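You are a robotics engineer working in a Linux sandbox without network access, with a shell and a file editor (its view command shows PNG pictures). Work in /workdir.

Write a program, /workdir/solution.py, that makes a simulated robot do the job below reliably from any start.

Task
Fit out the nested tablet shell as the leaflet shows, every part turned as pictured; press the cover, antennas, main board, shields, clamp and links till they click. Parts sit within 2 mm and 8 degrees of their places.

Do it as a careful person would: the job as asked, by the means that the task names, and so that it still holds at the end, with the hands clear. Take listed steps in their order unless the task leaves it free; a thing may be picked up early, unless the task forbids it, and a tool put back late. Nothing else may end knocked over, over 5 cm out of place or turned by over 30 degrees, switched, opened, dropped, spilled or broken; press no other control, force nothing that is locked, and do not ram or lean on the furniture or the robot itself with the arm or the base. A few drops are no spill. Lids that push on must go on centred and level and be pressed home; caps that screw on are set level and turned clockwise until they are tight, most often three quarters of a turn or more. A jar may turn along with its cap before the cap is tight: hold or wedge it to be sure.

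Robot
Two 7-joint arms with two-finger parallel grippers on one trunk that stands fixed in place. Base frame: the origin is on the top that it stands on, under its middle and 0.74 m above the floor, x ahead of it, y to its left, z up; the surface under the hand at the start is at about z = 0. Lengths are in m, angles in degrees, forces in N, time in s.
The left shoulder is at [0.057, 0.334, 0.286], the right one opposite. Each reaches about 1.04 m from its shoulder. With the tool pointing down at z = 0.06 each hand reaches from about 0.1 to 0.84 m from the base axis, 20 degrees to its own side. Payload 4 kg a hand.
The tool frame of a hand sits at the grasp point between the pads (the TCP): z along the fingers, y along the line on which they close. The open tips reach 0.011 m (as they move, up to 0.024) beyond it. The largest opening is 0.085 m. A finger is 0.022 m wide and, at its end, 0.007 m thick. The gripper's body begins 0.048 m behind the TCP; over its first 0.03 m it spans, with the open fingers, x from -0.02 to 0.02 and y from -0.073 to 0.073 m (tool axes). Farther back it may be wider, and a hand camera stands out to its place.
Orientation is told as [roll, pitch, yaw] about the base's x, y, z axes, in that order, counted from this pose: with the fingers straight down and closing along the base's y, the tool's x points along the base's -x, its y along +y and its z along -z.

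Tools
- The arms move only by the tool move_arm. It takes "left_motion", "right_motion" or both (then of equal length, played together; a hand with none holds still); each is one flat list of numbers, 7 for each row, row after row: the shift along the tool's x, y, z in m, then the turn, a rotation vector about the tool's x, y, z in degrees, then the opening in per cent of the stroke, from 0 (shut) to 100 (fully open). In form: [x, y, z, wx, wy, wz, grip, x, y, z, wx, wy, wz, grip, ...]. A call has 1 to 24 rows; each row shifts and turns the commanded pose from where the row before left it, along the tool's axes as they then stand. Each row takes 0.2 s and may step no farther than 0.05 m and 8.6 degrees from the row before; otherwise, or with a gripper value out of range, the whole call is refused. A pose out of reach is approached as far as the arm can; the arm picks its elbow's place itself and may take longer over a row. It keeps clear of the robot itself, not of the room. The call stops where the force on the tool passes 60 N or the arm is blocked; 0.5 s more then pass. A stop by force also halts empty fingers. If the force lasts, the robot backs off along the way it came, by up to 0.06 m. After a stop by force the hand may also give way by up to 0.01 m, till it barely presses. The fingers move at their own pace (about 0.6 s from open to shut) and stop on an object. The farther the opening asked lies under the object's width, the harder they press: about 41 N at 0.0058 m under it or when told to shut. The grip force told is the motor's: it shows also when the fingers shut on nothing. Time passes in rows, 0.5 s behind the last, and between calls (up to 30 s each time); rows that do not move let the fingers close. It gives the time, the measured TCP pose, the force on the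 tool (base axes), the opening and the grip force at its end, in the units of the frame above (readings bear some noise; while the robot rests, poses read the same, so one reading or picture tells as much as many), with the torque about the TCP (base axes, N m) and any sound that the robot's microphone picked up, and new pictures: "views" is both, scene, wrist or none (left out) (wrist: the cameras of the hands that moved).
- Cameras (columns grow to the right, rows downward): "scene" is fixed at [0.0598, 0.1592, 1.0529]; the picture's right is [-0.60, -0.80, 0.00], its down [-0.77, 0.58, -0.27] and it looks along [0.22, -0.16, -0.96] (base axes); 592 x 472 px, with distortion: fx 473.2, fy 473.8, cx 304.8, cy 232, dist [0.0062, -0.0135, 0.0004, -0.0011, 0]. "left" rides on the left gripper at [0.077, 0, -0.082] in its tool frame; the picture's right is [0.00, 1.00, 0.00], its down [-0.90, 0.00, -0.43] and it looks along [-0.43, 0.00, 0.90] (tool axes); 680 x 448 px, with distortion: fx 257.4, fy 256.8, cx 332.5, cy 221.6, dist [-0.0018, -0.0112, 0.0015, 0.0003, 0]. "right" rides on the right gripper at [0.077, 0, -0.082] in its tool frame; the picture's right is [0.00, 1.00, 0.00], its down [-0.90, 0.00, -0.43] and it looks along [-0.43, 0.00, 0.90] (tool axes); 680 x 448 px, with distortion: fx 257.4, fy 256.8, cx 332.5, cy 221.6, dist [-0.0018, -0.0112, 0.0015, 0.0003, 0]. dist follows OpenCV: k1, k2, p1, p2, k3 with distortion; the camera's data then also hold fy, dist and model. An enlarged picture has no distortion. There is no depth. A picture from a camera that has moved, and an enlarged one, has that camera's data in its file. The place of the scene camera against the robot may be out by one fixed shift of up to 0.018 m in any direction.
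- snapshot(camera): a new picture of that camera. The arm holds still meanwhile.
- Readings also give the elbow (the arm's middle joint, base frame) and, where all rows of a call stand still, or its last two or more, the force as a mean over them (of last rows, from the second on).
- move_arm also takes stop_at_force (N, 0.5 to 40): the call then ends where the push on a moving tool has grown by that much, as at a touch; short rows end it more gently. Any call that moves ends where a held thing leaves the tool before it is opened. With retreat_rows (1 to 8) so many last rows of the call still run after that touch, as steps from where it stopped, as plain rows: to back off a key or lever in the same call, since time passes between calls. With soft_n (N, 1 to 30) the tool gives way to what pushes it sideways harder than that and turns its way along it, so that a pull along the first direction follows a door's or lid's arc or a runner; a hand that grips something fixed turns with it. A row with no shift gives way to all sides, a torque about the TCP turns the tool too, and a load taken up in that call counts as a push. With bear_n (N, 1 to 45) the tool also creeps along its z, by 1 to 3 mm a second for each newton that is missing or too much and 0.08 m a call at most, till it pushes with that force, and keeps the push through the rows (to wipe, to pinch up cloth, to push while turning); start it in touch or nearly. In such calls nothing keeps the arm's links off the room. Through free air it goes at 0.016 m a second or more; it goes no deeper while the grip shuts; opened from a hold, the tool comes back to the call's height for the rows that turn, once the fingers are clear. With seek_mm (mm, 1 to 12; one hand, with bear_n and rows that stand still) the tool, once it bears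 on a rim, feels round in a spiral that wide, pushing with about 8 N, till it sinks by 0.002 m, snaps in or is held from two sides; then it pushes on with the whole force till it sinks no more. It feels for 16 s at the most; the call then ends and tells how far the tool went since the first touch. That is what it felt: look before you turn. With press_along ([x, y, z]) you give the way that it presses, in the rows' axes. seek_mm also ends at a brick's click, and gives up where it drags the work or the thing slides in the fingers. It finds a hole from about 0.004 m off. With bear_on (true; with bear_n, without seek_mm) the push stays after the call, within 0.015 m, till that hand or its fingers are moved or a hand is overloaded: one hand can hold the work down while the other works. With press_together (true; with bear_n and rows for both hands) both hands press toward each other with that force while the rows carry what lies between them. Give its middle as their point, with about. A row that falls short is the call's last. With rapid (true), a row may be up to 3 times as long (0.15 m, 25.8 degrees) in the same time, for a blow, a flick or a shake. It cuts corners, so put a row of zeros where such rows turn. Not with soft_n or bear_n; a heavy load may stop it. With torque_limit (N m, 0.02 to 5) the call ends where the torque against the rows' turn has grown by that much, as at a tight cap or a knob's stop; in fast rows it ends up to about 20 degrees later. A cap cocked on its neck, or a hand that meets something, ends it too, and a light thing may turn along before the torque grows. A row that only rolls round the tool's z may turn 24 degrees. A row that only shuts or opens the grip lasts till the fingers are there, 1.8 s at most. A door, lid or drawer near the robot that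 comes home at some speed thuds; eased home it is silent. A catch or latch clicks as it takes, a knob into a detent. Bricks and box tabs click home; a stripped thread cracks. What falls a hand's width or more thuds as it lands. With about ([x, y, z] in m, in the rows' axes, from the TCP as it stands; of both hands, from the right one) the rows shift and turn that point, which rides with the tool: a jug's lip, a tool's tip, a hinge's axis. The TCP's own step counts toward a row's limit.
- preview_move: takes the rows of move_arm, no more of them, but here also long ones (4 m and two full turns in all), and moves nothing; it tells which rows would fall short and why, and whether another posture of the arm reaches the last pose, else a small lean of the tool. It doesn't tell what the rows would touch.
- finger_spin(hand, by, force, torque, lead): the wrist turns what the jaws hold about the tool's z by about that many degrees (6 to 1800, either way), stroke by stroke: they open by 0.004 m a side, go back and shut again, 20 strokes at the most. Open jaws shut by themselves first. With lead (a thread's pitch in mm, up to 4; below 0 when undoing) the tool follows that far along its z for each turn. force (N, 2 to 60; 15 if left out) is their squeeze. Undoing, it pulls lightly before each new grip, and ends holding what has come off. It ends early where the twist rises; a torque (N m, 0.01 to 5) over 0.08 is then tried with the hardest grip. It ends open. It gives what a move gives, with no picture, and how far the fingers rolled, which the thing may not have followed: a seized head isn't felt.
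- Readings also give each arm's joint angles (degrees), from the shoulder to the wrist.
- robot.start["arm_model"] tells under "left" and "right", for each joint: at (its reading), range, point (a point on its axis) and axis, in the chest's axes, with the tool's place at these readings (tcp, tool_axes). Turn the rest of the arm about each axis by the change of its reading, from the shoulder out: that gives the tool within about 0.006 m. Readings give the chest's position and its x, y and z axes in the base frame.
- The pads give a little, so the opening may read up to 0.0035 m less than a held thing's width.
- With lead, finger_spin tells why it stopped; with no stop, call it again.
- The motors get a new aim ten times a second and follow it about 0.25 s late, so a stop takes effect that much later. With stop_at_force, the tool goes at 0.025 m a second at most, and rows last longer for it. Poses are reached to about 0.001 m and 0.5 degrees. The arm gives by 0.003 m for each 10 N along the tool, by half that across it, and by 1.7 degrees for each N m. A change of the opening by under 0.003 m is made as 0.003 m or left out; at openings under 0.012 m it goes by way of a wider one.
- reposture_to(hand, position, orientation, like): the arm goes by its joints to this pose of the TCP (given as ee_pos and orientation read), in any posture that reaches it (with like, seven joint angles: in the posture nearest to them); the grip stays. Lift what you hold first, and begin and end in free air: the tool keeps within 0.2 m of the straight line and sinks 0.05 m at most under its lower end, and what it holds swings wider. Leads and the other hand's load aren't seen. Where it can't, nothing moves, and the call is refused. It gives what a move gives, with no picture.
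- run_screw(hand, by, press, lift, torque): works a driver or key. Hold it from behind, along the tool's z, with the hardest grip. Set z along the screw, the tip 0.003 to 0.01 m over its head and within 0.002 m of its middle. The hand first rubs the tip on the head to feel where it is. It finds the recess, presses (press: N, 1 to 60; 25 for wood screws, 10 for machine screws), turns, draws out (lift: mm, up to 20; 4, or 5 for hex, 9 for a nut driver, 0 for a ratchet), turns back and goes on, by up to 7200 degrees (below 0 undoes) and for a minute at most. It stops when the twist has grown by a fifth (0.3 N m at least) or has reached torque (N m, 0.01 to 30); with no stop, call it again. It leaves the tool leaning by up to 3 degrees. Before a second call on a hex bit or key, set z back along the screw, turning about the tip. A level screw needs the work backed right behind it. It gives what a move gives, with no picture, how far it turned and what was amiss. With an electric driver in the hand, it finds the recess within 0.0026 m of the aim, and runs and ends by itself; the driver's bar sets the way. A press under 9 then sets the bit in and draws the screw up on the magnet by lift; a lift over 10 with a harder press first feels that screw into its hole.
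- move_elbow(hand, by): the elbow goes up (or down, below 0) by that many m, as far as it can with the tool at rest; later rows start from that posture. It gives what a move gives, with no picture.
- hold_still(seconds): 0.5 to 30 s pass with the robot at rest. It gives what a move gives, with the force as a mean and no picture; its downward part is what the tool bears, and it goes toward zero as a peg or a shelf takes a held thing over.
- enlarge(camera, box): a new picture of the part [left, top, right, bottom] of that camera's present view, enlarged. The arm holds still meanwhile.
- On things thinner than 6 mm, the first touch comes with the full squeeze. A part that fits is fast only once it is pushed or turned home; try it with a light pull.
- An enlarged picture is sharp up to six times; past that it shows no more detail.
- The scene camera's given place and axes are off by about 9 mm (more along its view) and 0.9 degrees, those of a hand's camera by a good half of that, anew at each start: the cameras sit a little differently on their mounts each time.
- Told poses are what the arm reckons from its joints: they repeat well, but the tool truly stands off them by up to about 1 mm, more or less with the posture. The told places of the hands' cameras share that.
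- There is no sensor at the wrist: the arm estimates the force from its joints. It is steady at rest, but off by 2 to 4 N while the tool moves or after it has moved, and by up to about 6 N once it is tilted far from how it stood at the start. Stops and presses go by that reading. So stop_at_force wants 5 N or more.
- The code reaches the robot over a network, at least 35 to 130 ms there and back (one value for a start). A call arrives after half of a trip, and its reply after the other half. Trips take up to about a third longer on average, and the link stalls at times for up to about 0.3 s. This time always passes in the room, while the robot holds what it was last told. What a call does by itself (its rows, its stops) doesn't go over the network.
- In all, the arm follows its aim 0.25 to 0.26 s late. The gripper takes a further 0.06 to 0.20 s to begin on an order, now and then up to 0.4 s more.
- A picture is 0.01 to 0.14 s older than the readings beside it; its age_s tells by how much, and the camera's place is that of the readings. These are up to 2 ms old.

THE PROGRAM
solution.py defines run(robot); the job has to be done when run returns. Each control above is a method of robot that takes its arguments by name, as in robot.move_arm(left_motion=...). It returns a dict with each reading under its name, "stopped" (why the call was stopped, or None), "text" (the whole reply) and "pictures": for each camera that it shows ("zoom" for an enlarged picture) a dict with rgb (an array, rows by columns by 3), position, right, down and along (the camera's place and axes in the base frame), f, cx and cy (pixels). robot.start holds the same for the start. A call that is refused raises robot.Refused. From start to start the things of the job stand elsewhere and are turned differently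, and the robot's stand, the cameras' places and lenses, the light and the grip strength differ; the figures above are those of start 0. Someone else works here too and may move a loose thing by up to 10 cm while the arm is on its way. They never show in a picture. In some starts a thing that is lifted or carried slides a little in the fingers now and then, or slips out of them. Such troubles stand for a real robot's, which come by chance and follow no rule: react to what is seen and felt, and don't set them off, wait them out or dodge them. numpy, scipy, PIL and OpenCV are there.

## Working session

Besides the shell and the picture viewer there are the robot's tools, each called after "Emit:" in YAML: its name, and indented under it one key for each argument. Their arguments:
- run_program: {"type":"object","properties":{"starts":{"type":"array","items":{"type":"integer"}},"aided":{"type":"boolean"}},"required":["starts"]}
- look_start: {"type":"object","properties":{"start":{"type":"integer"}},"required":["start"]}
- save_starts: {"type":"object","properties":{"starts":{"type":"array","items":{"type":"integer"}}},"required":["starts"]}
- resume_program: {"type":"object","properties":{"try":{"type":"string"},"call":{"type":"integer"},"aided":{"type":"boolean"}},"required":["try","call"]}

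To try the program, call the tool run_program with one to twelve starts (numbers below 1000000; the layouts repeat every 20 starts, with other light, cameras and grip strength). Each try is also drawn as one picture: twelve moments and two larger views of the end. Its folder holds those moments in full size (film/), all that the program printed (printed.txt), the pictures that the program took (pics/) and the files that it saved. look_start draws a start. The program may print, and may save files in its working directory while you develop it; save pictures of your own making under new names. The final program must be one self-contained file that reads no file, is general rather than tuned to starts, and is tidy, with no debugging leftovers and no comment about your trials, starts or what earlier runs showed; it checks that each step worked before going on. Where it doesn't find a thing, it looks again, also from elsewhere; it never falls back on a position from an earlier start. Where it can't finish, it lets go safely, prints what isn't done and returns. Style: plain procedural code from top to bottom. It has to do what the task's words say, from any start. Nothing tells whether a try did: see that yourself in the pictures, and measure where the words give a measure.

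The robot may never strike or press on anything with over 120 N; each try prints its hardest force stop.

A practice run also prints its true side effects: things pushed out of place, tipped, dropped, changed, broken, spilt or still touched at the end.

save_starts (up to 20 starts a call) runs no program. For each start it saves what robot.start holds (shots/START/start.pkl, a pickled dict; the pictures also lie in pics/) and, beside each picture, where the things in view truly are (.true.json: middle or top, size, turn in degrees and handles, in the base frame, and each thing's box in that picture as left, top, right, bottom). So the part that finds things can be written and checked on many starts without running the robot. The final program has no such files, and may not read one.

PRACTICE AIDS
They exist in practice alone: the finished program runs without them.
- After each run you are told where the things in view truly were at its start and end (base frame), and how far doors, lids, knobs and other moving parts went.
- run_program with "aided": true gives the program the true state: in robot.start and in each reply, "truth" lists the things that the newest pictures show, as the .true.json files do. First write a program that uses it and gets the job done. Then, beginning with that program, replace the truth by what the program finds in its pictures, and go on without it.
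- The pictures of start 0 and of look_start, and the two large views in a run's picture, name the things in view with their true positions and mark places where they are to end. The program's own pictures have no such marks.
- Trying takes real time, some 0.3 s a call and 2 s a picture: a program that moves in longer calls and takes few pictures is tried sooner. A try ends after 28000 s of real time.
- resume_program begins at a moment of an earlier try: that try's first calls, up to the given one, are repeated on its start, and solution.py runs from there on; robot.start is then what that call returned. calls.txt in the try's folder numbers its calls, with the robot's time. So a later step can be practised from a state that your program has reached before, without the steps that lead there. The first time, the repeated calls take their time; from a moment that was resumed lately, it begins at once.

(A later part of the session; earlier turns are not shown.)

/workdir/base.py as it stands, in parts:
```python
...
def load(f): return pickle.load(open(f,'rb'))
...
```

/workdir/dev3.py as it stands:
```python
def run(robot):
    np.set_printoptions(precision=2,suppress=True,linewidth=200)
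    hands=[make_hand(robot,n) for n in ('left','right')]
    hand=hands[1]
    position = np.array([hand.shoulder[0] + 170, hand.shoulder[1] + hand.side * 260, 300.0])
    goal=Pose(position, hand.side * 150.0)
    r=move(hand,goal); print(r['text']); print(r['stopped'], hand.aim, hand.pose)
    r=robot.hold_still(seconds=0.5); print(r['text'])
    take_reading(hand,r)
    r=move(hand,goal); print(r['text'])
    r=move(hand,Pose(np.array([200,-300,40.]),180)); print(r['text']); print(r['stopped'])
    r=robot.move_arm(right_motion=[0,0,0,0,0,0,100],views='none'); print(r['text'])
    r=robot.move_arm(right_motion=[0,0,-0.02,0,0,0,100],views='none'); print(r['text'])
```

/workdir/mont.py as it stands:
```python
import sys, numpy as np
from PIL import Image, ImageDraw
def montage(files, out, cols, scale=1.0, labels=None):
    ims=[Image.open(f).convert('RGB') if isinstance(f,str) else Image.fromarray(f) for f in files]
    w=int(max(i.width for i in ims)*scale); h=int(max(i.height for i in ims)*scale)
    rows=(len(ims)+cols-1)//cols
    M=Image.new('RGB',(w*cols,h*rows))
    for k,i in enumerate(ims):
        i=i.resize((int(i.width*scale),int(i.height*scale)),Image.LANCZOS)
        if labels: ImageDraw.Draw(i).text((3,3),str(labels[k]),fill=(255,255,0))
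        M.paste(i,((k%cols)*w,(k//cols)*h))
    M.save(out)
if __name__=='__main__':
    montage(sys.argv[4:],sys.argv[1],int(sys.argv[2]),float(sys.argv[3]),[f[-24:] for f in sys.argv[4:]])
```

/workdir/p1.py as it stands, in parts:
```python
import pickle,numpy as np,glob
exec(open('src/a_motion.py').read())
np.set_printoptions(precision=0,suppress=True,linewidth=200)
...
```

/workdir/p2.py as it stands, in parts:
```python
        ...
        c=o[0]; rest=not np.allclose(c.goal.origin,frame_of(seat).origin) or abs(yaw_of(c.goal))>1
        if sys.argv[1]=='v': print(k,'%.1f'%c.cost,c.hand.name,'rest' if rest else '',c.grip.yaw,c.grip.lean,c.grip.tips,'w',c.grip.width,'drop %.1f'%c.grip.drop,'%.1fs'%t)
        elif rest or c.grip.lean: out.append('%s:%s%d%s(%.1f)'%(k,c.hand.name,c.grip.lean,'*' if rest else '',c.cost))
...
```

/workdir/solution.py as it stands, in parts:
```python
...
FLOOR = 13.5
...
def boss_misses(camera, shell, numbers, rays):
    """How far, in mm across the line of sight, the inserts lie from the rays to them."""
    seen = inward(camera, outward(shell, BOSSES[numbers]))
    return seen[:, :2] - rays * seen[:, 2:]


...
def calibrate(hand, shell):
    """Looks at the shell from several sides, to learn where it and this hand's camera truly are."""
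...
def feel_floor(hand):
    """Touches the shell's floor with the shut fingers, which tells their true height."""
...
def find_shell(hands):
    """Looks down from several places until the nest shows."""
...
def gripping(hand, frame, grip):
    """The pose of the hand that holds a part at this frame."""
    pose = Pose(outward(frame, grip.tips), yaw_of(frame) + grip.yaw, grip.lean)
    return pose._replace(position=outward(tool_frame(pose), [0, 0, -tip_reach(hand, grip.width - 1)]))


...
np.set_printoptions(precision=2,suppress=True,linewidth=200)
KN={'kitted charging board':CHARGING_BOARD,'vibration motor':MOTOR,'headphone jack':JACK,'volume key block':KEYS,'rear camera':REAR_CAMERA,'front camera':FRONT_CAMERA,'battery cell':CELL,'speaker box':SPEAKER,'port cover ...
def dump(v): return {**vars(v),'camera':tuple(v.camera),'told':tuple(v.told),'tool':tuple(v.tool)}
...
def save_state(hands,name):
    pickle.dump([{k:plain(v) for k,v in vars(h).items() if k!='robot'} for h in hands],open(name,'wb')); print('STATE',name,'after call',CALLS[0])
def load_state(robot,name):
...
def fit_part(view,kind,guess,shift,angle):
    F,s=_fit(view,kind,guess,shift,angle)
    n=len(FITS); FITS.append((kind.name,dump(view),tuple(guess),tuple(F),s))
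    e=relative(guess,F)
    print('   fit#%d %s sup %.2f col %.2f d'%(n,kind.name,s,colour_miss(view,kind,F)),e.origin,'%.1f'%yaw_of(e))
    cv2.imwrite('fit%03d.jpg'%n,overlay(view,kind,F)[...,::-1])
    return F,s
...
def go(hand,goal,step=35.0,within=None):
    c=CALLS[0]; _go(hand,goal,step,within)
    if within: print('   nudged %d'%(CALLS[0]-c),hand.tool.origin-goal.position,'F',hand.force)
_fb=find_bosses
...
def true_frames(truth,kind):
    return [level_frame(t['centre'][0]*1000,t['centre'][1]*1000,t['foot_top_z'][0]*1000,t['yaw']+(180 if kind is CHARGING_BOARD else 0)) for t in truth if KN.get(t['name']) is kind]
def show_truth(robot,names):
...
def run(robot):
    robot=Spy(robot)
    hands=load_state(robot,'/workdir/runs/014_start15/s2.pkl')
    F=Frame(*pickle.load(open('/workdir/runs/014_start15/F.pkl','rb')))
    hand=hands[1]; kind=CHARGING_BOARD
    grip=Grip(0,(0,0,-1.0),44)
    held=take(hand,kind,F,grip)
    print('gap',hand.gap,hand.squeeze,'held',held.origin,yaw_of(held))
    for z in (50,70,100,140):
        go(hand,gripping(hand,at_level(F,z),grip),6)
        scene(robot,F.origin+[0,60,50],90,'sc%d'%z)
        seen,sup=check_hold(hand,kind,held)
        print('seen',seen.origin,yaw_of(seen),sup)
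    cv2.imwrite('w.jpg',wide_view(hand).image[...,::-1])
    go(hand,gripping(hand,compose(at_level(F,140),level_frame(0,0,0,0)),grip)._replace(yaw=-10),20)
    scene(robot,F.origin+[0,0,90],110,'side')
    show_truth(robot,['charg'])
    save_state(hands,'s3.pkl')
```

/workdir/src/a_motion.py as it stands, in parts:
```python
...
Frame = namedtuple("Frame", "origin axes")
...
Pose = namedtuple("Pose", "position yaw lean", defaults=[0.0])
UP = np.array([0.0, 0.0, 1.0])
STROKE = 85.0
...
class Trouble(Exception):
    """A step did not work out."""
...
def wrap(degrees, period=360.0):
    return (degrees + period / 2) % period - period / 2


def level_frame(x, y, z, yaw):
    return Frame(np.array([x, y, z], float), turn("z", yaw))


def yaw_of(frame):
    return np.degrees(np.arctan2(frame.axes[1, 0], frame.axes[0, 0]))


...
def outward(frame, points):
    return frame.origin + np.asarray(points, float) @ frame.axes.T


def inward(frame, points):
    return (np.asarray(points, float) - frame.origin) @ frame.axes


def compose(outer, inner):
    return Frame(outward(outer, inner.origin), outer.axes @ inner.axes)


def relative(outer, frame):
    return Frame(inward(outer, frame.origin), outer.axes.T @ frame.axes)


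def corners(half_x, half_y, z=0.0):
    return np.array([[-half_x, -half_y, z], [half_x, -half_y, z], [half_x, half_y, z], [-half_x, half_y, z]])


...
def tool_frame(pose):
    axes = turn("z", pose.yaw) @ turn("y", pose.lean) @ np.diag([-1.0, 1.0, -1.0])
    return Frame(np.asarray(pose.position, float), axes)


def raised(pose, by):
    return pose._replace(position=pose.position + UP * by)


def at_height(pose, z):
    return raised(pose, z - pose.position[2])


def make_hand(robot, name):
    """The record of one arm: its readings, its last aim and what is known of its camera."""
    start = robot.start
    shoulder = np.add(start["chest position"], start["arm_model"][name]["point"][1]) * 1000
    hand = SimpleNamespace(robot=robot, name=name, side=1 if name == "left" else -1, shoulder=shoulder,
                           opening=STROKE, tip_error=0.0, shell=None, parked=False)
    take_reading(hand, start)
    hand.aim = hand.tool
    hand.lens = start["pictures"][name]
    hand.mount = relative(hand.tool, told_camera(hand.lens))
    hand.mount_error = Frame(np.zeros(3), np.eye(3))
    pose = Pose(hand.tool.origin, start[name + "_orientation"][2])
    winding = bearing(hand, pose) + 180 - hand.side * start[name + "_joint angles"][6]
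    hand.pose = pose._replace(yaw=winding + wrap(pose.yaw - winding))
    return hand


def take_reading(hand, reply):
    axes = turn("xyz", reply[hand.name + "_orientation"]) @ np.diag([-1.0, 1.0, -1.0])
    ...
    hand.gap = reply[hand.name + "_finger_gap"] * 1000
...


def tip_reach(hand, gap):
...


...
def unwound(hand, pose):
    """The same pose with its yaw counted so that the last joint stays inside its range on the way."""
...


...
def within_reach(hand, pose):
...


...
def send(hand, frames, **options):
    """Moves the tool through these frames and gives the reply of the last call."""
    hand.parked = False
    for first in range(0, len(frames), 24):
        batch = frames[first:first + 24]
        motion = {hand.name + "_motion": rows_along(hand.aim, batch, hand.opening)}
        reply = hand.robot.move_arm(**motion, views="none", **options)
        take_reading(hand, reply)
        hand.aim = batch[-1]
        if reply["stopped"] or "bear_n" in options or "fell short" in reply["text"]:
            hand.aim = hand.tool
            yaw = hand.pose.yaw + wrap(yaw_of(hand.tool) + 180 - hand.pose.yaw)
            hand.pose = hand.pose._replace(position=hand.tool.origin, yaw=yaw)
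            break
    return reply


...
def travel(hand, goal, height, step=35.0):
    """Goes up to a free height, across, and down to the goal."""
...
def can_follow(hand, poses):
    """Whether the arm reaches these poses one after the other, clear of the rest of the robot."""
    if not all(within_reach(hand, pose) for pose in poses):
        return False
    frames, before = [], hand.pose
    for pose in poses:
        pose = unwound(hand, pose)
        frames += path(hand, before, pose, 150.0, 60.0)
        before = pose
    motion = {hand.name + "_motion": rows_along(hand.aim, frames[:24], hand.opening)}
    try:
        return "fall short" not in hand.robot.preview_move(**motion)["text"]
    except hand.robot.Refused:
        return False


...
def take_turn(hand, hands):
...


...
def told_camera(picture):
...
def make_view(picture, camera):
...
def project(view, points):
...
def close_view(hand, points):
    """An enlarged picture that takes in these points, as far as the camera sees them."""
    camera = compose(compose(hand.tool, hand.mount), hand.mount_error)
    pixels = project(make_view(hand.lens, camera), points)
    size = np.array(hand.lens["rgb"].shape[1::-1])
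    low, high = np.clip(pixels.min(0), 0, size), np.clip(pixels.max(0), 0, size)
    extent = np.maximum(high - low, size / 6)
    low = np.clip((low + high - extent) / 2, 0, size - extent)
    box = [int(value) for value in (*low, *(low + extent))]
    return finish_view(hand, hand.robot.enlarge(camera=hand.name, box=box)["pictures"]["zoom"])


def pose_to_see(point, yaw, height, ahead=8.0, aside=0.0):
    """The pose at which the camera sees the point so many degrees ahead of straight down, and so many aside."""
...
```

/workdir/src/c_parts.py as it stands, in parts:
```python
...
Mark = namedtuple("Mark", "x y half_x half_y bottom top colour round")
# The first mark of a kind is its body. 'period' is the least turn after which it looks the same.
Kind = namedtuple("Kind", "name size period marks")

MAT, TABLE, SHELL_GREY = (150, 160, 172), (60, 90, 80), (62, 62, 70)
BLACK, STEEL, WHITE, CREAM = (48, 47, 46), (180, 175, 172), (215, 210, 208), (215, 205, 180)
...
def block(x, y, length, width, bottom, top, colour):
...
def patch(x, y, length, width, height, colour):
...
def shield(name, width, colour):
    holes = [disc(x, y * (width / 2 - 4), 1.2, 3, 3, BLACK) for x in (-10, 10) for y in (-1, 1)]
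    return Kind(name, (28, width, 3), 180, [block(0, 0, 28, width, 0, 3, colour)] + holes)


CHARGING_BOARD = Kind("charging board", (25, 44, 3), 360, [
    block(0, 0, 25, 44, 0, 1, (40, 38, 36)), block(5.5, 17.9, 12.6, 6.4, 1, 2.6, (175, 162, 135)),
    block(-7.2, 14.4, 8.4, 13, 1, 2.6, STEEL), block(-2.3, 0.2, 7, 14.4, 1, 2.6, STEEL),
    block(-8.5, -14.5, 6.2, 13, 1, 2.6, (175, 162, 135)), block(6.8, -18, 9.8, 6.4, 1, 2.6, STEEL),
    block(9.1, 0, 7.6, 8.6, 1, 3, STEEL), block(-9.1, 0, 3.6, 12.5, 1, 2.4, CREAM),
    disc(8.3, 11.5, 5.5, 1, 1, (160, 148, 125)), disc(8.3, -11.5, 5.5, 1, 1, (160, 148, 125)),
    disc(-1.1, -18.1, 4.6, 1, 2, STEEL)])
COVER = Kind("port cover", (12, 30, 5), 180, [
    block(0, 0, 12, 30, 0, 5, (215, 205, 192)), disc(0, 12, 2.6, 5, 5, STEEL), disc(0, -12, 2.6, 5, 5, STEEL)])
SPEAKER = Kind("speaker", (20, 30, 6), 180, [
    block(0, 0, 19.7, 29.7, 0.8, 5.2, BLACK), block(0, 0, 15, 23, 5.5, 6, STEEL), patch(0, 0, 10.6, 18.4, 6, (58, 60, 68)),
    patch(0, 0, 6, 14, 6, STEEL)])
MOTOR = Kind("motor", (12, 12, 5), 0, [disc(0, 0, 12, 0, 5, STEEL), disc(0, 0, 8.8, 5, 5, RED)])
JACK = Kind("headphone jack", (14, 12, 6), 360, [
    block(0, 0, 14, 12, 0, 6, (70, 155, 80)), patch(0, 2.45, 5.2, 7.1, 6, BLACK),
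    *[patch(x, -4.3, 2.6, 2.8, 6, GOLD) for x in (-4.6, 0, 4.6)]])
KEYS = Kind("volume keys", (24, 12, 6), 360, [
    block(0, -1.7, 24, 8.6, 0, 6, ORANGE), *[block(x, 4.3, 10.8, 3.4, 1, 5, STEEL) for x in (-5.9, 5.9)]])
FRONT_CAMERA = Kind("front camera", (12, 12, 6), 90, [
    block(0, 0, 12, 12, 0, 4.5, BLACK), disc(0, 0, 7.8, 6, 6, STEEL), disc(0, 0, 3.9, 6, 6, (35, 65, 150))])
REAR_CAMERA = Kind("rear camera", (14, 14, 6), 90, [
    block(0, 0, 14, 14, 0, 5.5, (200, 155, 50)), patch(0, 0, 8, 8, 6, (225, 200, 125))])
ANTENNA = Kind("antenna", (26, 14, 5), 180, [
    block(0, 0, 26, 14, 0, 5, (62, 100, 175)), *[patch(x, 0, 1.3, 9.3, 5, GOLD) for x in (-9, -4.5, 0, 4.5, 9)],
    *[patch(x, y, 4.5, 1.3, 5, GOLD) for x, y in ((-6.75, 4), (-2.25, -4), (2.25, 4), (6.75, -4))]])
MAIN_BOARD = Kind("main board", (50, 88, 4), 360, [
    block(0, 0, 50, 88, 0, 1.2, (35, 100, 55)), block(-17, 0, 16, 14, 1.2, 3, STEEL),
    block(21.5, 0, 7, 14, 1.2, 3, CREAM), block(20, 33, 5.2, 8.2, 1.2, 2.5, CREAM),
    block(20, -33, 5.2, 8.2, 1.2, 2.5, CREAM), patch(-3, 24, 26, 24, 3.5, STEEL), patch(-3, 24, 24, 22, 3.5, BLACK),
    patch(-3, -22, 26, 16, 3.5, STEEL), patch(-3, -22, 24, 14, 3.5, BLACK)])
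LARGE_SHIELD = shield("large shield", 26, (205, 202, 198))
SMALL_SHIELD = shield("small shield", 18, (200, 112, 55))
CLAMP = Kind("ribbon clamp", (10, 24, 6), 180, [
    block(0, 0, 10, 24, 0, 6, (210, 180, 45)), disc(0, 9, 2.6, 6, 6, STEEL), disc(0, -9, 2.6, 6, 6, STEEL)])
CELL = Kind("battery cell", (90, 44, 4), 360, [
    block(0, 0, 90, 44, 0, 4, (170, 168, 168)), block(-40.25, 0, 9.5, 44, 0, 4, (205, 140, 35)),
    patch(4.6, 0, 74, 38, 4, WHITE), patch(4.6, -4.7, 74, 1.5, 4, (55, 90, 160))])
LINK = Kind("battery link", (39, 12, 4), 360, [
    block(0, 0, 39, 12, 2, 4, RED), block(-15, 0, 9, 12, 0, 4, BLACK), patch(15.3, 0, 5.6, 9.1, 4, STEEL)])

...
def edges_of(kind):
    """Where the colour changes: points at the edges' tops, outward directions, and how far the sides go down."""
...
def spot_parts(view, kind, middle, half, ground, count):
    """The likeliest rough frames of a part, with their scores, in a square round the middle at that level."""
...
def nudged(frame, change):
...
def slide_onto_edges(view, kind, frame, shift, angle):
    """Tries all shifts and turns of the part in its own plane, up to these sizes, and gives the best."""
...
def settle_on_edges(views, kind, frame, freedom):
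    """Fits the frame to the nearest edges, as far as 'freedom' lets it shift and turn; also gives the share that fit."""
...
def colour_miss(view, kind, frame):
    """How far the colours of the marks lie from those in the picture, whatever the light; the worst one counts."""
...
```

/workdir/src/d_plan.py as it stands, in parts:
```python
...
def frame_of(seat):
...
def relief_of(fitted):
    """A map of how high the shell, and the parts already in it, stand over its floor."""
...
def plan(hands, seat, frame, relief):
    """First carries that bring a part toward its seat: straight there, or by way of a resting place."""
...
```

```bash
cd /workdir && python3 - <<'EOF'
import re
s=open('src/c_parts.py').read()
s=s.replace('''# The first mark of a kind is its body. 'period' is the least turn after which it looks the same.
Kind = namedtuple("Kind", "name size period marks")''','''# The first mark of a kind is its body. 'period' is the least turn after which it looks the same,
# and 'skirt' is how far its foot hangs down round the stand that it lies on.
Kind = namedtuple("Kind", "name size period marks skirt", defaults=[0.0])''')
s=s.replace('''[block(0, 0, 28, width, 0, 3, colour)] + holes)''','''[block(0, 0, 28, width, 0, 3, colour)] + holes, skirt=2.0)''')
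s=s.replace('''patch(15.3, 0, 5.6, 9.1, 4, STEEL)])''','''patch(15.3, 0, 5.6, 9.1, 4, STEEL)],
    skirt=1.0)''')
open('src/c_parts.py','w').write(s)
s=open('src/a_motion.py').read()
s=s.replace('''opening=STROKE, tip_error=0.0, shell=None, parked=False)''','''opening=STROKE, tip_error=0.0, shell=None, parked=False, clicked=False)''')
s=s.replace('''        hand.aim = batch[-1]
''','''        hand.aim = batch[-1]
        hand.clicked |= "click" in reply["text"]
''')
s=s.replace('''    """An enlarged picture that takes in these points, as far as the camera sees them."""
''','''    """An enlarged picture that takes in these points, as far as the camera sees them, once the arm is at rest."""
    take_reading(hand, hand.robot.hold_still(seconds=0.5))
''')
open('src/a_motion.py','w').write(s)
EOF
cat > src/e_look.py <<'EOF'

# ---------------------------------------------------------------- looking for a part

CLEAR_HEIGHT = 65.0


class Missing(Trouble):
    """A part is not where it was thought to be."""


def at_level(frame, level):
    return frame._replace(origin=np.array([*frame.origin[:2], level]))


def grounds_for(kind):
    """The heights at which a loose part may lie, and the colour round it there."""
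    return ((FLOOR + STAND_LEVEL - kind.skirt, MAT), (FLOOR + MAT_LEVEL, MAT), (FLOOR + TABLE_LEVEL, TABLE),
            (FLOOR + 2, SHELL_GREY))


def look_down_on(hand, point, yaw, height):
    """Brings the camera over a point, with the hand as near to this yaw and height as the arm allows."""
    options = []
    for turned in (0, 45, -45, 90, -90, 135, -135, 180):
        for higher in (0, 40, 80, 120, 160):
            for ahead, aside in ((7, 0), (18, 0), (28, 0), (7, 15), (7, -15)):
                pose = pose_to_see(point, yaw + turned, height + higher, ahead, aside)
                if within_reach(hand, pose):
                    options.append((abs(turned) / 90 + higher / 40 + abs(aside) / 10 + ahead / 10, pose))
    for _, pose in sorted(options, key=lambda option: option[0])[:10]:
        if can_follow(hand, [pose]):
            return travel(hand, pose, CLEAR_HEIGHT)
    raise Trouble(f"the {hand.name} camera cannot get there")


def overlook(hands, x, y, half, yaw):
    """A picture of a square of the bench, by the nearest hand that gets over it; x, y and yaw are the shell's."""
    for hand in sorted(hands, key=lambda hand: np.linalg.norm(outward(hand.shell, [x, y, 0]) - hand.shoulder)):
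        middle = outward(hand.shell, [x, y, 0])
        try:
            take_turn(hand, hands)
            hand.opening = STROKE
            look_down_on(hand, middle, yaw_of(hand.shell) + yaw, 1.65 * half)
        except Trouble:
            continue
        return [(hand, close_view(hand, middle + corners(half, half)), middle, half)]
    return []


def candidates(job, kind, pictures, grounds):
    """The likeliest frames of a part in these pictures, in the shell's frame, leaving out places already dealt with."""
    found = []
    for hand, view, middle, half in pictures:
        for level, colour in grounds:
            found += [(score, relative(hand.shell, frame))
                      for score, frame in spot_parts(view, kind, np.array([*middle[:2], level]), half, colour, 3)]
    found.sort(key=lambda candidate: -candidate[0])
    done = [frame_of(seat).origin for seat in job.fitted if seat.kind is kind] + job.emptied.get(kind.name, [])
    for score, frame in found:
        if score > 0.25 and all(np.linalg.norm((frame.origin - place)[:2]) > 9 for place in done):
            done.append(frame.origin)
            yield frame


def search(job, kind, near):
    """Where a part may be: near where it was last, in the survey at hand, and then in new and wider surveys."""
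    grounds = grounds_for(kind)
    if near is not None:
        job.emptied[kind.name] = []
        pictures = overlook(job.hands, *near[:2], 110 + max(kind.size) / 2, 90)
        yield from islice(candidates(job, kind, pictures, grounds), 3)
    else:
        yield from islice(candidates(job, kind, job.survey, grounds[:1]), 2)
    for y, yaw in ((0, 270), (-100, 0), (100, 180)):
        survey(job, (-310, 0, 310), y, yaw)
        yield from islice(candidates(job, kind, job.survey, grounds), 4)


def survey(job, along, y, yaw):
    job.survey = [picture for x in along for picture in overlook(job.hands, x, y, 200, yaw)]
    job.emptied = {}


# ---------------------------------------------------------------- measuring a part

def fit_part(view, kind, guess, shift, angle):
    """The part's frame near a guess at the same level, and how well the picture bears it out."""
    frame = slide_onto_edges(view, kind, guess, shift, angle)
    frame = slide_onto_edges(view, kind, frame, 1.0, 2.0)
    frame, support = settle_on_edges([view], kind, frame, (2, 2, 0, 0, 0, 3))
    return frame, support if colour_miss(view, kind, frame) < 0.35 else 0.0


def view_of(hand, kind, frame, margin):
    outline = corners(kind.size[0] / 2 + margin, kind.size[1] / 2 + margin, kind.size[2])
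    return close_view(hand, outward(frame, outline))


def examine(hand, kind, guess, yaw):
    """Looks at a part closely from above; gives the picture and the part's frame in the base."""
    look_down_on(hand, guess.origin, yaw, CLEAR_HEIGHT + max(kind.size) / 2)
    view = view_of(hand, kind, guess, 14)
    fits = [fit_part(view, kind, guess, 5.0, 9.0)]
    if fits[0][1] < 0.7:
        for level, colour in grounds_for(kind):
            _, rough = spot_parts(view, kind, at_level(guess, level).origin, 14, colour, 1)[0]
            fits.append(fit_part(view, kind, rough, 2.0, 6.0))
    frame, support = max(fits, key=lambda fit: fit[1])
    if support < 0.55:
        raise Missing(f"the {kind.name} is not there")
    return view, frame


def sight_slope(view, frame):
    sight = frame.origin - view.camera.origin
    return sight / sight[2]


def confirm(hand, kind, frame, above):
    """Looks at the part once more from between the open fingers; the two pictures also tell its level."""
    view = view_of(hand, kind, frame, 8)
    seen, support = fit_part(view, kind, frame, 4.0, 2.0)
    if support < 0.45:
        raise Missing(f"the {kind.name} is no longer there")
    parallax = sight_slope(above, frame) - sight_slope(view, seen)
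    rise = (seen.origin - frame.origin) @ parallax / (parallax @ parallax + 0.01)
    if abs(rise) > 1.3:
        frame = frame._replace(origin=frame.origin + rise * sight_slope(above, frame))
        seen = seen._replace(origin=seen.origin + rise * sight_slope(view, seen))
    if np.linalg.norm(seen.origin - frame.origin) > 1.5:
        raise Missing(f"the {kind.name} has moved")
    return seen._replace(origin=(seen.origin + frame.origin) / 2)


def sight_shell(hand):
    """The shell's frame as the camera finds it from here, which takes out the arm's error in this posture."""
    view = close_view(hand, outward(hand.shell, corners(125, 78)))
    numbers, rays = find_bosses(view, hand.shell, 3.0)

    def misses(change):
        found = boss_misses(view.camera, nudged(hand.shell, change), numbers, rays).ravel() / 0.06
        return np.concatenate([found, change / [1, 1, 0.4, 0.08, 0.08, 0.2]])

    if len(numbers) < 2:
        return hand.shell
    return nudged(hand.shell, least_squares(misses, np.zeros(6), loss="soft_l1", f_scale=2.0).x)
EOF
cat > src/f_handle.py <<'EOF'

# ---------------------------------------------------------------- taking, setting down and pressing

CARRY_LEVEL, RIBBON_CARRY_LEVEL = 34.0, 95.0


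def holds(hand, grip):
    return hand.squeeze > 5 and grip.width - 3.6 < hand.gap < grip.width + 1.5


def carrying(hand, kind, frame, grip):
    """The pose that holds a part over this frame, just high enough to clear everything on the bench."""
    return gripping(hand, at_level(frame, RIBBON_CARRY_LEVEL if kind is CHARGING_BOARD else CARRY_LEVEL), grip)


def take(hand, kind, frame, grip, above):
    """Grips a part and lifts it; gives its frame in the tool's."""
    hand.opening = grip.width + PLAY
    travel(hand, raised(gripping(hand, frame, grip), 12), CLEAR_HEIGHT)
    frame = confirm(hand, kind, frame, above)
    pose = gripping(hand, frame, grip)
    go(hand, pose, step=3, within=0.4)
    pose = pose._replace(position=hand.tool.origin)
    set_opening(hand, grip.width - 5)
    if not holds(hand, grip):
        raise Trouble(f"the fingers did not close on the {kind.name}")
    go(hand, carrying(hand, kind, frame, grip), step=6)
    return relative(tool_frame(pose), frame)


def check_hold(hand, kind, held, grip):
    """How the part truly sits in the fingers, if it is still there."""
    frame = compose(hand.tool, held)
    seen, support = fit_part(view_of(hand, kind, frame, 6), kind, frame, 3.0, 3.0)
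    if not holds(hand, grip) or support < 0.4:
        raise Trouble(f"the {kind.name} has slipped in the fingers")
    return relative(hand.tool, seen)


def set_down(hand, kind, goal, held, grip):
    """Carries the held part to a frame of the shell, lowers it till it or the fingers touch, and lets go."""
    frame = compose(hand.shell, goal)
    go(hand, carrying(hand, kind, frame, grip), step=18)
    go(hand, gripping(hand, at_level(frame, FLOOR + 12), grip), step=6)
    held = check_hold(hand, kind, held, grip)
    frame = at_level(compose(sight_shell(hand), goal), frame.origin[2] + grip.drop)
    pose = gripping(hand, frame, grip)
    pose = pose._replace(yaw=pose.yaw + wrap(yaw_of(frame) - yaw_of(compose(tool_frame(pose), held))))
    pose = pose._replace(position=frame.origin - tool_frame(pose).axes @ held.origin)
    go(hand, raised(pose, 4), step=3, within=0.25)
    move(hand, raised(pose, -1.5), step=1.2)
    move(hand, at_height(pose, hand.tool.origin[2]))
    set_opening(hand, grip.width + PLAY)
    go(hand, raised(pose, 22), step=6)


def let_go(hand):
    """Lowers whatever the fingers still hold onto what lies below, opens them and rises."""
    if hand.squeeze > 5 and hand.gap > 2:
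        move(hand, at_height(hand.pose, tip_reach(hand, hand.gap)), step=3, stop_at_force=6)
        set_opening(hand, min(hand.gap + PLAY, STROKE))
    move(hand, at_height(hand.pose, max(hand.pose.position[2], CLEAR_HEIGHT)), step=8)


def press(hands, seat):
    """Presses on a seated part with shut fingers, till it clicks if it is to; gives how far it stands proud."""
    kind, spot = seat.kind, [seat.x + (seat.press or 0), seat.y, seat.level + seat.kind.size[2]]
    lengthwise = 0 if kind.size[0] > kind.size[1] else 90
    options = [(hand, Pose(outward(hand.shell, spot) + UP * tip_reach(hand, 0), yaw_of(hand.shell) + lengthwise + flip))
               for hand in hands for flip in (0, 180)]
    options.sort(key=lambda option: (option[0].parked, abs(unwound(*option).yaw - option[0].pose.yaw)))
    for hand, touch in options:
        if not within_reach(hand, touch):
            continue
        take_turn(hand, hands)
        if not can_follow(hand, [raised(touch, 20), touch]):
            continue
        hand.opening = 0.0
        travel(hand, raised(touch, 12), CLEAR_HEIGHT)
        go(hand, raised(touch, 4), step=4, within=0.6)
        for depth in (2.5,) if seat.press is None else (5, 9, 13, 16, 19):
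            reply = move(hand, raised(touch, -depth), step=1.5)
            if hand.clicked or reply["stopped"] or hand.force[2] > 50:
                break
        proud = hand.tool.origin[2] - touch.position[2]
        move(hand, raised(touch, 22), step=5)
        return proud
    raise Trouble(f"no hand gets over the {kind.name}")
EOF
cat > src/g_run.py <<'EOF'

# ---------------------------------------------------------------- the job

def misplacement(kind, frame, goal):
    """How far the worst corner of a part lies from where it belongs, seen from above."""
    error = relative(goal, frame)
    angle = wrap(yaw_of(error), kind.period) if kind.period else 0.0
    outline = corners(kind.size[0] / 2, kind.size[1] / 2)
    return np.abs(outward(level_frame(*error.origin[:2], 0, angle), outline) - outline).max()


def choose_carry(job, hands, seat, frame):
    """The cheapest carry that the arm can follow; its hand has the bench to itself afterwards."""
    for carry in plan(hands, seat, frame, relief_of(job.fitted))[:8]:
        hand = carry.hand
        take_turn(hand, job.hands)
        ends = [gripping(hand, compose(hand.shell, end), carry.grip) for end in (carry.start, carry.goal)]
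        if can_follow(hand, [raised(ends[0], 40), ends[0], raised(ends[0], 20), raised(ends[1], 20), ends[1]]):
            return carry
    raise Missing(f"no hand can take the {seat.kind.name} from there")


def sits_home(job, seat, hand):
    """Checks a part that was just put into its seat, and presses it home; else gives where it lies."""
    kind, goal = seat.kind, frame_of(seat)
    _, frame = examine(hand, kind, compose(hand.shell, goal), hand.pose.yaw)
    frame = relative(sight_shell(hand), frame)
    if misplacement(kind, frame, goal) > 1.6:
        return False, frame
    proud = press(job.hands, seat)
    return proud < 1.0 if seat.press is None else any(hand.clicked for hand in job.hands), frame


def fit_one(job, seat):
    """Finds a part and brings it into its seat, trying anew after each mishap; tells whether that worked."""
    kind, place = seat.kind, None
    places = search(job, kind, None)
    for _ in range(16):
        place = place or next(places, None)
        if place is None:
            break
        hand = None
        try:
            carry = choose_carry(job, job.hands, seat, place)
            hand = carry.hand
            hand.opening = carry.grip.width + PLAY
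            yaw = yaw_of(compose(hand.shell, carry.start)) + carry.grip.yaw
            above, frame = examine(hand, kind, compose(hand.shell, place), yaw)
            job.emptied.setdefault(kind.name, []).append(place.origin)
            place = relative(hand.shell, frame)
            places = search(job, kind, place.origin)
            carry = choose_carry(job, [hand], seat, place)
            held = take(hand, kind, compose(hand.shell, carry.start), carry.grip, above)
            for each in job.hands:
                each.clicked = False
            set_down(hand, kind, carry.goal, held, carry.grip)
            place = carry.goal
            places = search(job, kind, place.origin)
            if misplacement(kind, place, frame_of(seat)) < 0.1:
                home, place = sits_home(job, seat, hand)
                if home:
                    return True
        except Missing as trouble:
            print(f"{trouble}; looking elsewhere")
            place = None
        except Trouble as trouble:
            print(f"{trouble}; trying again")
            place = None
            if hand is not None:
                places = search(job, kind, inward(hand.shell, hand.tool.origin))
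                let_go(hand)
    return False


def prepare(robot):
    hands = [make_hand(robot, name) for name in ("left", "right")]
    job = SimpleNamespace(hands=hands, fitted=[], survey=[], emptied={})
    shell = find_shell(hands)
    for hand in hands:
        take_turn(hand, hands)
        calibrate(hand, shell)
        feel_floor(hand)
        shell = hand.shell
    survey(job, (310, -310), 0, 90)
    return job
EOF
sed -i '1a from itertools import islice' src/a_motion.py
cat > devlib.py <<'EOF'

import pickle,time,os,traceback
np.set_printoptions(precision=2,suppress=True,linewidth=200)
KN={'kitted charging board':CHARGING_BOARD,'vibration motor':MOTOR,'headphone jack':JACK,'volume key block':KEYS,'rear camera':REAR_CAMERA,'front camera':FRONT_CAMERA,'battery cell':CELL,'speaker box':SPEAKER,'port cover':COVER,'ribbon clamp':CLAMP,'main board':MAIN_BOARD,'large shield':LARGE_SHIELD,'small shield':SMALL_SHIELD,'antenna':ANTENNA,'battery link':LINK}
def plain(o):
    if isinstance(o,Frame): return ('#F',tuple(o))
    if isinstance(o,Pose): return ('#P',tuple(o))
    if isinstance(o,SimpleNamespace): return ('#N',{k:plain(v) for k,v in vars(o).items() if k!='robot'})
    return o
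def unplain(o):
    if isinstance(o,tuple) and len(o)==2 and isinstance(o[0],str) and o[0][0]=='#':
        return Frame(*o[1]) if o[0]=='#F' else Pose(*o[1]) if o[0]=='#P' else SimpleNamespace(**{k:unplain(v) for k,v in o[1].items()})
    return o
CALLS=[0]; ROBOT=[None]; T0=time.time()
def save_job(job,name):
    pickle.dump(dict(calls=CALLS[0],hands=[plain(h) for h in job.hands],fitted=[SEATS.index(s) for s in job.fitted],emptied=job.emptied,
        survey=[(job.hands.index(h),plain(v),m,half) for h,v,m,half in job.survey]),open(name,'wb')); print('STATE',name,'after call',CALLS[0],'real %.0fs'%(time.time()-T0))
def load_job(robot,name):
    d=pickle.load(open(name,'rb')); hands=[unplain(h) for h in d['hands']]; CALLS[0]=d['calls']
    for h in hands: h.robot=robot
    return SimpleNamespace(hands=hands,fitted=[SEATS[n] for n in d['fitted']],emptied=d['emptied'],survey=[(hands[n],unplain(v),m,half) for n,v,m,half in d['survey']])
class Spy:
    def __init__(s,robot): s.r=robot; s.start=robot.start; s.Refused=robot.Refused; s.last=None; s.truth=None; ROBOT[0]=s
    def __getattr__(s,n):
        f=getattr(s.r,n)
        def g(**k):
            CALLS[0]+=1
            try: r=f(**k)
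            except s.Refused as e: print('   ## REFUSED',CALLS[0],n,e); raise
            s.last=r
            if r.get('truth'): s.truth=r['truth']
            extra=[l for l in r['text'].split('\n') if not l.startswith(('left','right','time','chest')) and l.strip()] if n in('move_arm','hold_still') else []
            if n=='preview_move' and 'fall short' in r['text']: extra=[r['text'][:200]]
            if extra or r.get('stopped'): print('   ##',CALLS[0],n,extra)
            return r
        return g
def overlay(v,kind,F,col=(255,0,255)):
    im=v.image.copy()
    p,n,d=edges_of(kind); eye=inward(F,v.camera.origin)
    p=p-np.outer(d*(np.sum((eye-p)*n,-1)>0),UP)
    for q in project(v,outward(F,p)): cv2.circle(im,(int(round(q[0]*8)),int(round(q[1]*8))),8,col,-1,cv2.LINE_AA,3)
    return im
FITS=[]
_fit=fit_part
def fit_part(view,kind,guess,shift,angle):
    F,s=_fit(view,kind,guess,shift,angle)
    n=len(FITS); FITS.append((kind.name,plain(view),tuple(guess),tuple(F),s))
    e=relative(guess,F)
    print('   fit#%d sup %.2f col %.2f d'%(n,s,colour_miss(view,kind,F)),e.origin[:2],'%.1f'%yaw_of(e),'z %.1f'%F.origin[2])
    cv2.imwrite('fit%03d.jpg'%n,overlay(view,kind,F)[...,::-1])
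    return F,s
_go=go
def go(hand,goal,step=35.0,within=None):
    c=CALLS[0]; _go(hand,goal,step,within)
    if within: print('   nudged %d'%(CALLS[0]-c),hand.tool.origin-goal.position,'F',hand.force)
_mv=move
def move(hand,goal,step=35.0,**o):
    r=_mv(hand,goal,step,**o)
    if step<=1.5: print('   push',hand.tool.origin-goal.position,'F',hand.force)
    return r
_so=set_opening
def set_opening(hand,o):
    r=_so(hand,o); print('   open %.1f gap %.1f sq %.1f'%(o,hand.gap,hand.squeeze),'F',hand.force); return r
_fb=find_bosses
def find_bosses(view,shell,search):
    r=_fb(view,shell,search)
    if search<10: BOS[:]=list(r[0])
    return r
BOS=[]
_ss=sight_shell
def sight_shell(hand):
    S=_ss(hand); here=inward(hand.shell,hand.tool.origin)*[1,1,0]
    print('   shell',len(BOS),inward(hand.shell,outward(S,here))-here,'%.2f'%yaw_of(relative(hand.shell,S))); return S
_cc=choose_carry
def choose_carry(job,hands,seat,frame):
    c=_cc(job,hands,seat,frame); g=c.grip
    if len(hands)==1: print('  carry %.1f'%c.cost,c.hand.name,c.start.origin,'%.0f ->'%yaw_of(c.start),c.goal.origin,'%.0f'%yaw_of(c.goal),'grip',g.yaw,g.lean,g.tips,'drop %.1f'%g.drop)
    return c
_sh=sits_home
def sits_home(job,seat,hand):
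    r=_sh(job,seat,hand); e=relative(frame_of(seat),r[1])
    print('  HOME' if r[0] else '  NOT HOME',e.origin[:2],'%.1f'%yaw_of(e)); return r
_pr=press
def press(hands,seat):
    r=_pr(hands,seat); print('   proud %.2f'%r); return r
def show_truth(robot,kind,shell):
    for t in robot.truth or []:
        if KN.get(t['name']) is kind: print('   TRUTH',t['name'],inward(shell,np.array(t['centre'])*1000)[:2],t['yaw'],'tilt',t['tilt'],t['foot_top_z'],{k:v for k,v in t.items() if k not in ('name','centre','yaw','tilt','foot_top_z','size')})
def scene(robot,point,half,name):
    p=robot.start['pictures']['scene'] if 'scene' in robot.start.get('pictures',{}) else robot.snapshot(camera='scene')['pictures']['scene']
    q=project(make_view(p,told_camera(p)),np.array(point,float))
    im=robot.enlarge(camera='scene',box=[int(max(0,q[0]-half)),int(max(0,q[1]-half*.8)),int(min(591,q[0]+half)),int(min(471,q[1]+half*.8))])['pictures']['zoom']['rgb']
    cv2.imwrite(name+'.jpg',im[...,::-1])
def dev_run(robot,state=None,upto=19):
    robot=Spy(robot)
    try:
        job=load_job(robot,'/workdir/runs/'+state) if state else prepare(robot)
        for n in range(len(job.fitted),upto):
            save_job(job,'j%02d.pkl'%n)
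            seat=SEATS[n]; print('=====',n,seat.kind.name)
            ok=fit_one(job,seat)
            show_truth(robot,seat.kind,job.hands[0].shell)
            if not ok: print('FAILED'); break
            job.fitted.append(seat)
        else: save_job(job,'j%02d.pkl'%upto)
    finally: pickle.dump(FITS,open('fits.pkl','wb'))
EOF
cat > mk.sh <<'EOF'
#!/bin/bash
# mk.sh "python args for dev_run"
cat src/*.py devlib.py > solution.py
printf '\ndef run(robot):\n    dev_run(robot,%s)\n' "$1" >> solution.py
python3 -c "import ast;ast.parse(open('solution.py').read())"
EOF
chmod +x mk.sh; sed -i 's/for _ in range(16):/for _ in range(TRIES):/' src/g_run.py; sed -i 's/^def misplacement/TRIES = 16\n\n\ndef misplacement/' src/g_run.py; echo "TRIES=2" >> devlib.py; ./mk.sh "None,3"
```

```text
(no output)
```

Emit:
run_program:
  starts: [15]
  aided: true

```text
start 15: the program ran to its end; ended at 228 s after 181 calls; force stops 0; side effects: none; picture: runs/017_start15/film.png
truly, at the start (base frame, m): kitted charging board middle [0.401, -0.379, 0.015], turned 78.0 degrees; vibration motor middle [0.243, -0.216, 0.016], turned -102.0 degrees; headphone jack middle [0.229, -0.278, 0.016], turned 170.0 degrees; volume key block middle [0.259, -0.364, 0.016], turned -16.0 degrees; rear camera middle [0.273, 0.252, 0.016], turned -60.0 degrees; front camera middle [0.239, 0.329, 0.016], turned -74.0 degrees; battery cell middle [0.355, -0.235, 0.015], turned -100.0 degrees; speaker box middle [0.294, -0.196, 0.016], turned -99.0 degrees; battery cell middle [0.328, -0.356, 0.015], turned -104.0 degrees; speaker box middle [0.284, -0.255, 0.016], turned -10.0 degrees; port cover middle [0.268, -0.311, 0.015], turned -105.0 degrees; ribbon clamp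 middle [0.267, 0.383, 0.016], turned -70.0 degrees; main board middle [0.402, 0.299, 0.015], turned -64.0 degrees; large shield middle [0.398, 0.381, 0.012], turned 24.0 degrees; small shield middle [0.371, 0.443, 0.012], turned -69.0 degrees; antenna middle [0.324, 0.26, 0.016], turned -63.0 degrees
truly, at the end (base frame, m): kitted charging board middle [0.32, -0.072, 0.015], turned 90.0 degrees; vibration motor middle [0.243, -0.216, 0.016], turned -102.0 degrees; headphone jack middle [0.229, -0.278, 0.016], turned 170.0 degrees; volume key block middle [0.259, -0.364, 0.016], turned -16.0 degrees; rear camera middle [0.273, 0.252, 0.016], turned -60.0 degrees; front camera middle [0.239, 0.329, 0.016], turned -74.0 degrees; battery cell middle [0.355, -0.235, 0.015], turned -100.0 degrees; speaker box middle [0.294, -0.196, 0.016], turned -99.0 degrees; battery cell middle [0.328, -0.356, 0.015], turned -104.0 degrees; speaker box middle [0.284, -0.255, 0.016], turned -10.0 degrees; port cover middle [0.32, -0.078, 0.018], turned -90.0 degrees; ribbon clamp middle [0.267, 0.383, 0.016], turned -70.0 degrees; main board middle [0.402, 0.299, 0.015], turned -64.0 degrees; large shield middle [0.398, 0.381, 0.012], turned 24.0 degrees; small shield middle [0.371, 0.443, 0.012], turned -69.0 degrees; antenna middle [0.324, 0.26, 0.016], turned -63.0 degrees
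[ 0.26 -0.15  2.2 ] F [-0.1  0.9  5.6]
   push [-0.02 -0.24  2.6 ] F [-0.8 -1.2  4.1]
STATE j00.pkl after call 68 real 62s
===== 0 charging board
   fit#0 sup 1.00 col 0.10 d [0.46 0.3 ] 1.0 z 13.0
  carry 3.3 right [409.78  78.23  -0.5 ] -12 -> [102.5   0.    0. ] 0 grip 180 0 [ 0.  0. -1.] drop 3.8
   fit#1 sup 0.85 col 0.11 d [ 0.22 -0.2 ] -0.2 z 13.0
   nudged 2 [ 0.31 -0.06  0.29] F [-0.7  0.6 -1.3]
   open 39.0 gap 44.0 sq 19.7 F [-0.6  0.6 -0.8]
   fit#2 sup 0.77 col 0.12 d [-0.19  0.02] -0.1 z 25.8
   shell 4 [-0.18 -1.16 -0.42] 0.01
   nudged 7 [ 0.06 -0.17 -0.  ] F [ 1.   0.1 -0.7]
   push [0.16 0.03 1.3 ] F [-0.7 -0.1  2.4]
   open 50.0 gap 50.0 sq 0.1 F [-0.5  0.2 -0.5]
   fit#3 sup 0.94 col 0.12 d [-0.71 -0.97] 0.0 z 13.5
   shell 8 [-0.27 -0.92 -0.31] 0.02
   nudged 1 [ 0.21 -0.29  0.2 ] F [ 0.3  0.9 -0.7]
   push [-0.29  0.01  2.  ] F [-0.3 -1.   3.8]
   proud -0.50
  HOME [-0.44 -0.07] -0.0
   TRUTH kitted charging board [103.16   0.3 ] 90.0 tilt 0 [0.014, 0.017] {}
STATE j01.pkl after call 113 real 128s
===== 1 port cover
   fit#4 sup 1.00 col 0.04 d [-0.13 -2.34] -2.3 z 13.0
  carry 1.1 left [340.94 -51.74  -0.5 ] -15 -> [108.5   0.    3. ] 0 grip 0 0 [-5.   0.   1.5] drop 0.0
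   fit#5 sup 0.77 col 0.09 d [-0.51 -0.28] 0.3 z 13.0
   nudged 2 [ 0.07  0.23 -0.1 ] F [-0.3  0.5  0.6]
   open 25.0 gap 30.0 sq 19.8 F [-0.3  0.5  0.8]
   fit#6 sup 0.85 col 0.09 d [ 0.9  -0.55] 0.1 z 25.4
   shell 6 [-0.18 -0.02  0.08] -0.00
   nudged 9 [-0.65  0.01  0.6 ] F [-0.8  0.2 -0.3]
   push [ 0.45 -0.69  2.5 ] F [-1.1  1.6  4.9]
   open 36.0 gap 36.0 sq 0.1 F [-0.1  0.6  0.3]
   fit#7 sup 1.00 col 0.05 d [-0.63  0.53] 0.0 z 16.5
   shell 4 [-0.39  0.37 -0.09] 0.05
   nudged 1 [-0.5   0.14 -0.2 ] F [-0.2  0.   0.9]
   push [-0.1  -0.46  4.8 ] F [-0.9  3.3 10.3]
   ## 161 move_arm ['heard: snap']
   push [-0.3  -0.56  7.7 ] F [-1.5  3.9 15.3]
   push [-0.3  -0.66 11.6 ] F [-3.   7.2 23.5]
   push [-0.3  -0.76 14.5 ] F [-3.9  9.  29.6]
   push [-0.3  -0.76 17.4 ] F [-6.1 10.5 35.9]
   proud -1.60
  NOT HOME [-0.24  0.21] -0.0
   fit#8 sup 1.00 col 0.05 d [-0.03  0.31] -0.2 z 16.6
  carry 0.0 left [108.22   0.52   3.09] -0 -> [108.5   0.    3. ] 0 grip 180 0 [-5.   0.   1.5] drop 0.0
   fit#9 sup 0.77 col 0.07 d [-1.85  0.17] 0.1 z 16.6
   nudged 3 [-0.2   0.14 -0.35] F [1.1 1.2 0. ]
   open 25.0 gap 24.8 sq 0.3 F [1.3 0.8 0.7]
the fingers did not close on the port cover; trying again
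   TRUTH port cover [109.16   0.31] -90.0 tilt 0 [0.016, 0.021] {}
FAILED
```

```bash
cd /workdir
python3 mont.py v/m.png 3 0.75 runs/017_start15/fit00{1,2,3,5,6,7}.jpg
```

```text
(no output)
```

View /workdir/v/m.png

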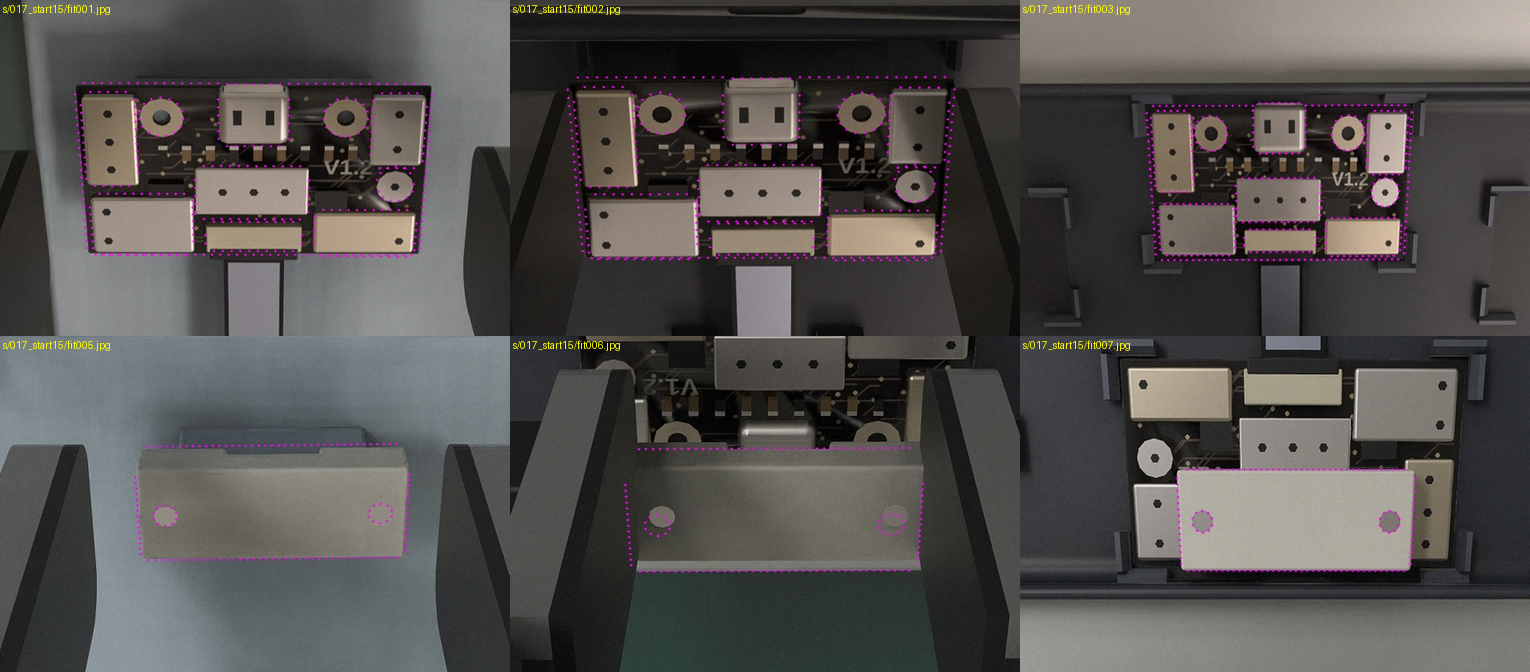

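```bash
cd /workdir && cat src/*.py devlib.py > solution.py && cat >> solution.py <<'EOF'

def run(robot):
    robot=Spy(robot)
    job=load_job(robot,'/workdir/runs/017_start15/j01.pkl')
    log=open('log.txt','w')
    for hand,spot,yaw in ((job.hands[1],(100,0,0),90),(job.hands[0],(100,0,0),-90)):
        take_turn(hand,job.hands)
        P=Pose(outward(hand.shell,spot)+UP*60,yaw)
        travel(hand,raised(P,20),100)
        def mv(dz,step,dx=0,dy=0):
            g=P._replace(position=P.position+[dx,dy,dz]); _mv(hand,g,step)
            return hand.tool.origin-g.position
        for step in (3,3,1,1):
            mv(14,6)
            print(hand.name,'step',step,*[np.round(mv(dz,step),1) for dz in (10,7,4,2,0)],file=log)
        print('rest',*[np.round(mv(0,1),1) for _ in range(4)],file=log)
        print('x',*[np.round(mv(0,1,dx=d)+[d,0,0],1) for d in (.2,.4,.6,.8,1,.8,.6,.4,.2,0)],file=log)
        print('y',*[np.round(mv(0,1,dy=d)+[0,d,0],1) for d in (.2,.4,.6,.8,1,.8,.6,.4,.2,0)],file=log)
    log.close()
EOF
```

```text
(no output)
```

Emit:
resume_program:
  try: "017_start15"
  call: 113

```text
start 15: the program ran to its end; ended at 247 s after 103 calls; force stops 0; side effects: none; picture: runs/018_start15/film.png
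truly, at the start (base frame, m): kitted charging board middle [0.401, -0.379, 0.015], turned 78.0 degrees; vibration motor middle [0.243, -0.216, 0.016], turned -102.0 degrees; headphone jack middle [0.229, -0.278, 0.016], turned 170.0 degrees; volume key block middle [0.259, -0.364, 0.016], turned -16.0 degrees; rear camera middle [0.273, 0.252, 0.016], turned -60.0 degrees; front camera middle [0.239, 0.329, 0.016], turned -74.0 degrees; battery cell middle [0.355, -0.235, 0.015], turned -100.0 degrees; speaker box middle [0.294, -0.196, 0.016], turned -99.0 degrees; battery cell middle [0.328, -0.356, 0.015], turned -104.0 degrees; speaker box middle [0.284, -0.255, 0.016], turned -10.0 degrees; port cover middle [0.268, -0.311, 0.015], turned -105.0 degrees; ribbon clamp middle [0.267, 0.383, 0.016], turned -70.0 degrees; main board middle [0.402, 0.299, 0.015], turned -64.0 degrees; large shield middle [0.398, 0.381, 0.012], turned 24.0 degrees; small shield middle [0.371, 0.443, 0.012], turned -69.0 degrees; antenna middle [0.324, 0.26, 0.016], turned -63.0 degrees
truly, at the end (base frame, m): kitted charging board middle [0.32, -0.072, 0.015], turned 90.0 degrees; vibration motor middle [0.243, -0.216, 0.016], turned -102.0 degrees; headphone jack middle [0.229, -0.278, 0.016], turned 170.0 degrees; volume key block middle [0.259, -0.364, 0.016], turned -16.0 degrees; rear camera middle [0.273, 0.252, 0.016], turned -60.0 degrees; front camera middle [0.239, 0.329, 0.016], turned -74.0 degrees; battery cell middle [0.355, -0.235, 0.015], turned -100.0 degrees; speaker box middle [0.294, -0.196, 0.016], turned -99.0 degrees; battery cell middle [0.328, -0.356, 0.015], turned -104.0 degrees; speaker box middle [0.284, -0.255, 0.016], turned -10.0 degrees;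 port cover middle [0.268, -0.311, 0.015], turned -105.0 degrees; ribbon clamp middle [0.267, 0.383, 0.016], turned -70.0 degrees; main board middle [0.402, 0.299, 0.015], turned -64.0 degrees; large shield middle [0.398, 0.381, 0.012], turned 24.0 degrees; small shield middle [0.371, 0.443, 0.012], turned -69.0 degrees; antenna middle [0.324, 0.26, 0.016], turned -63.0 degrees
```

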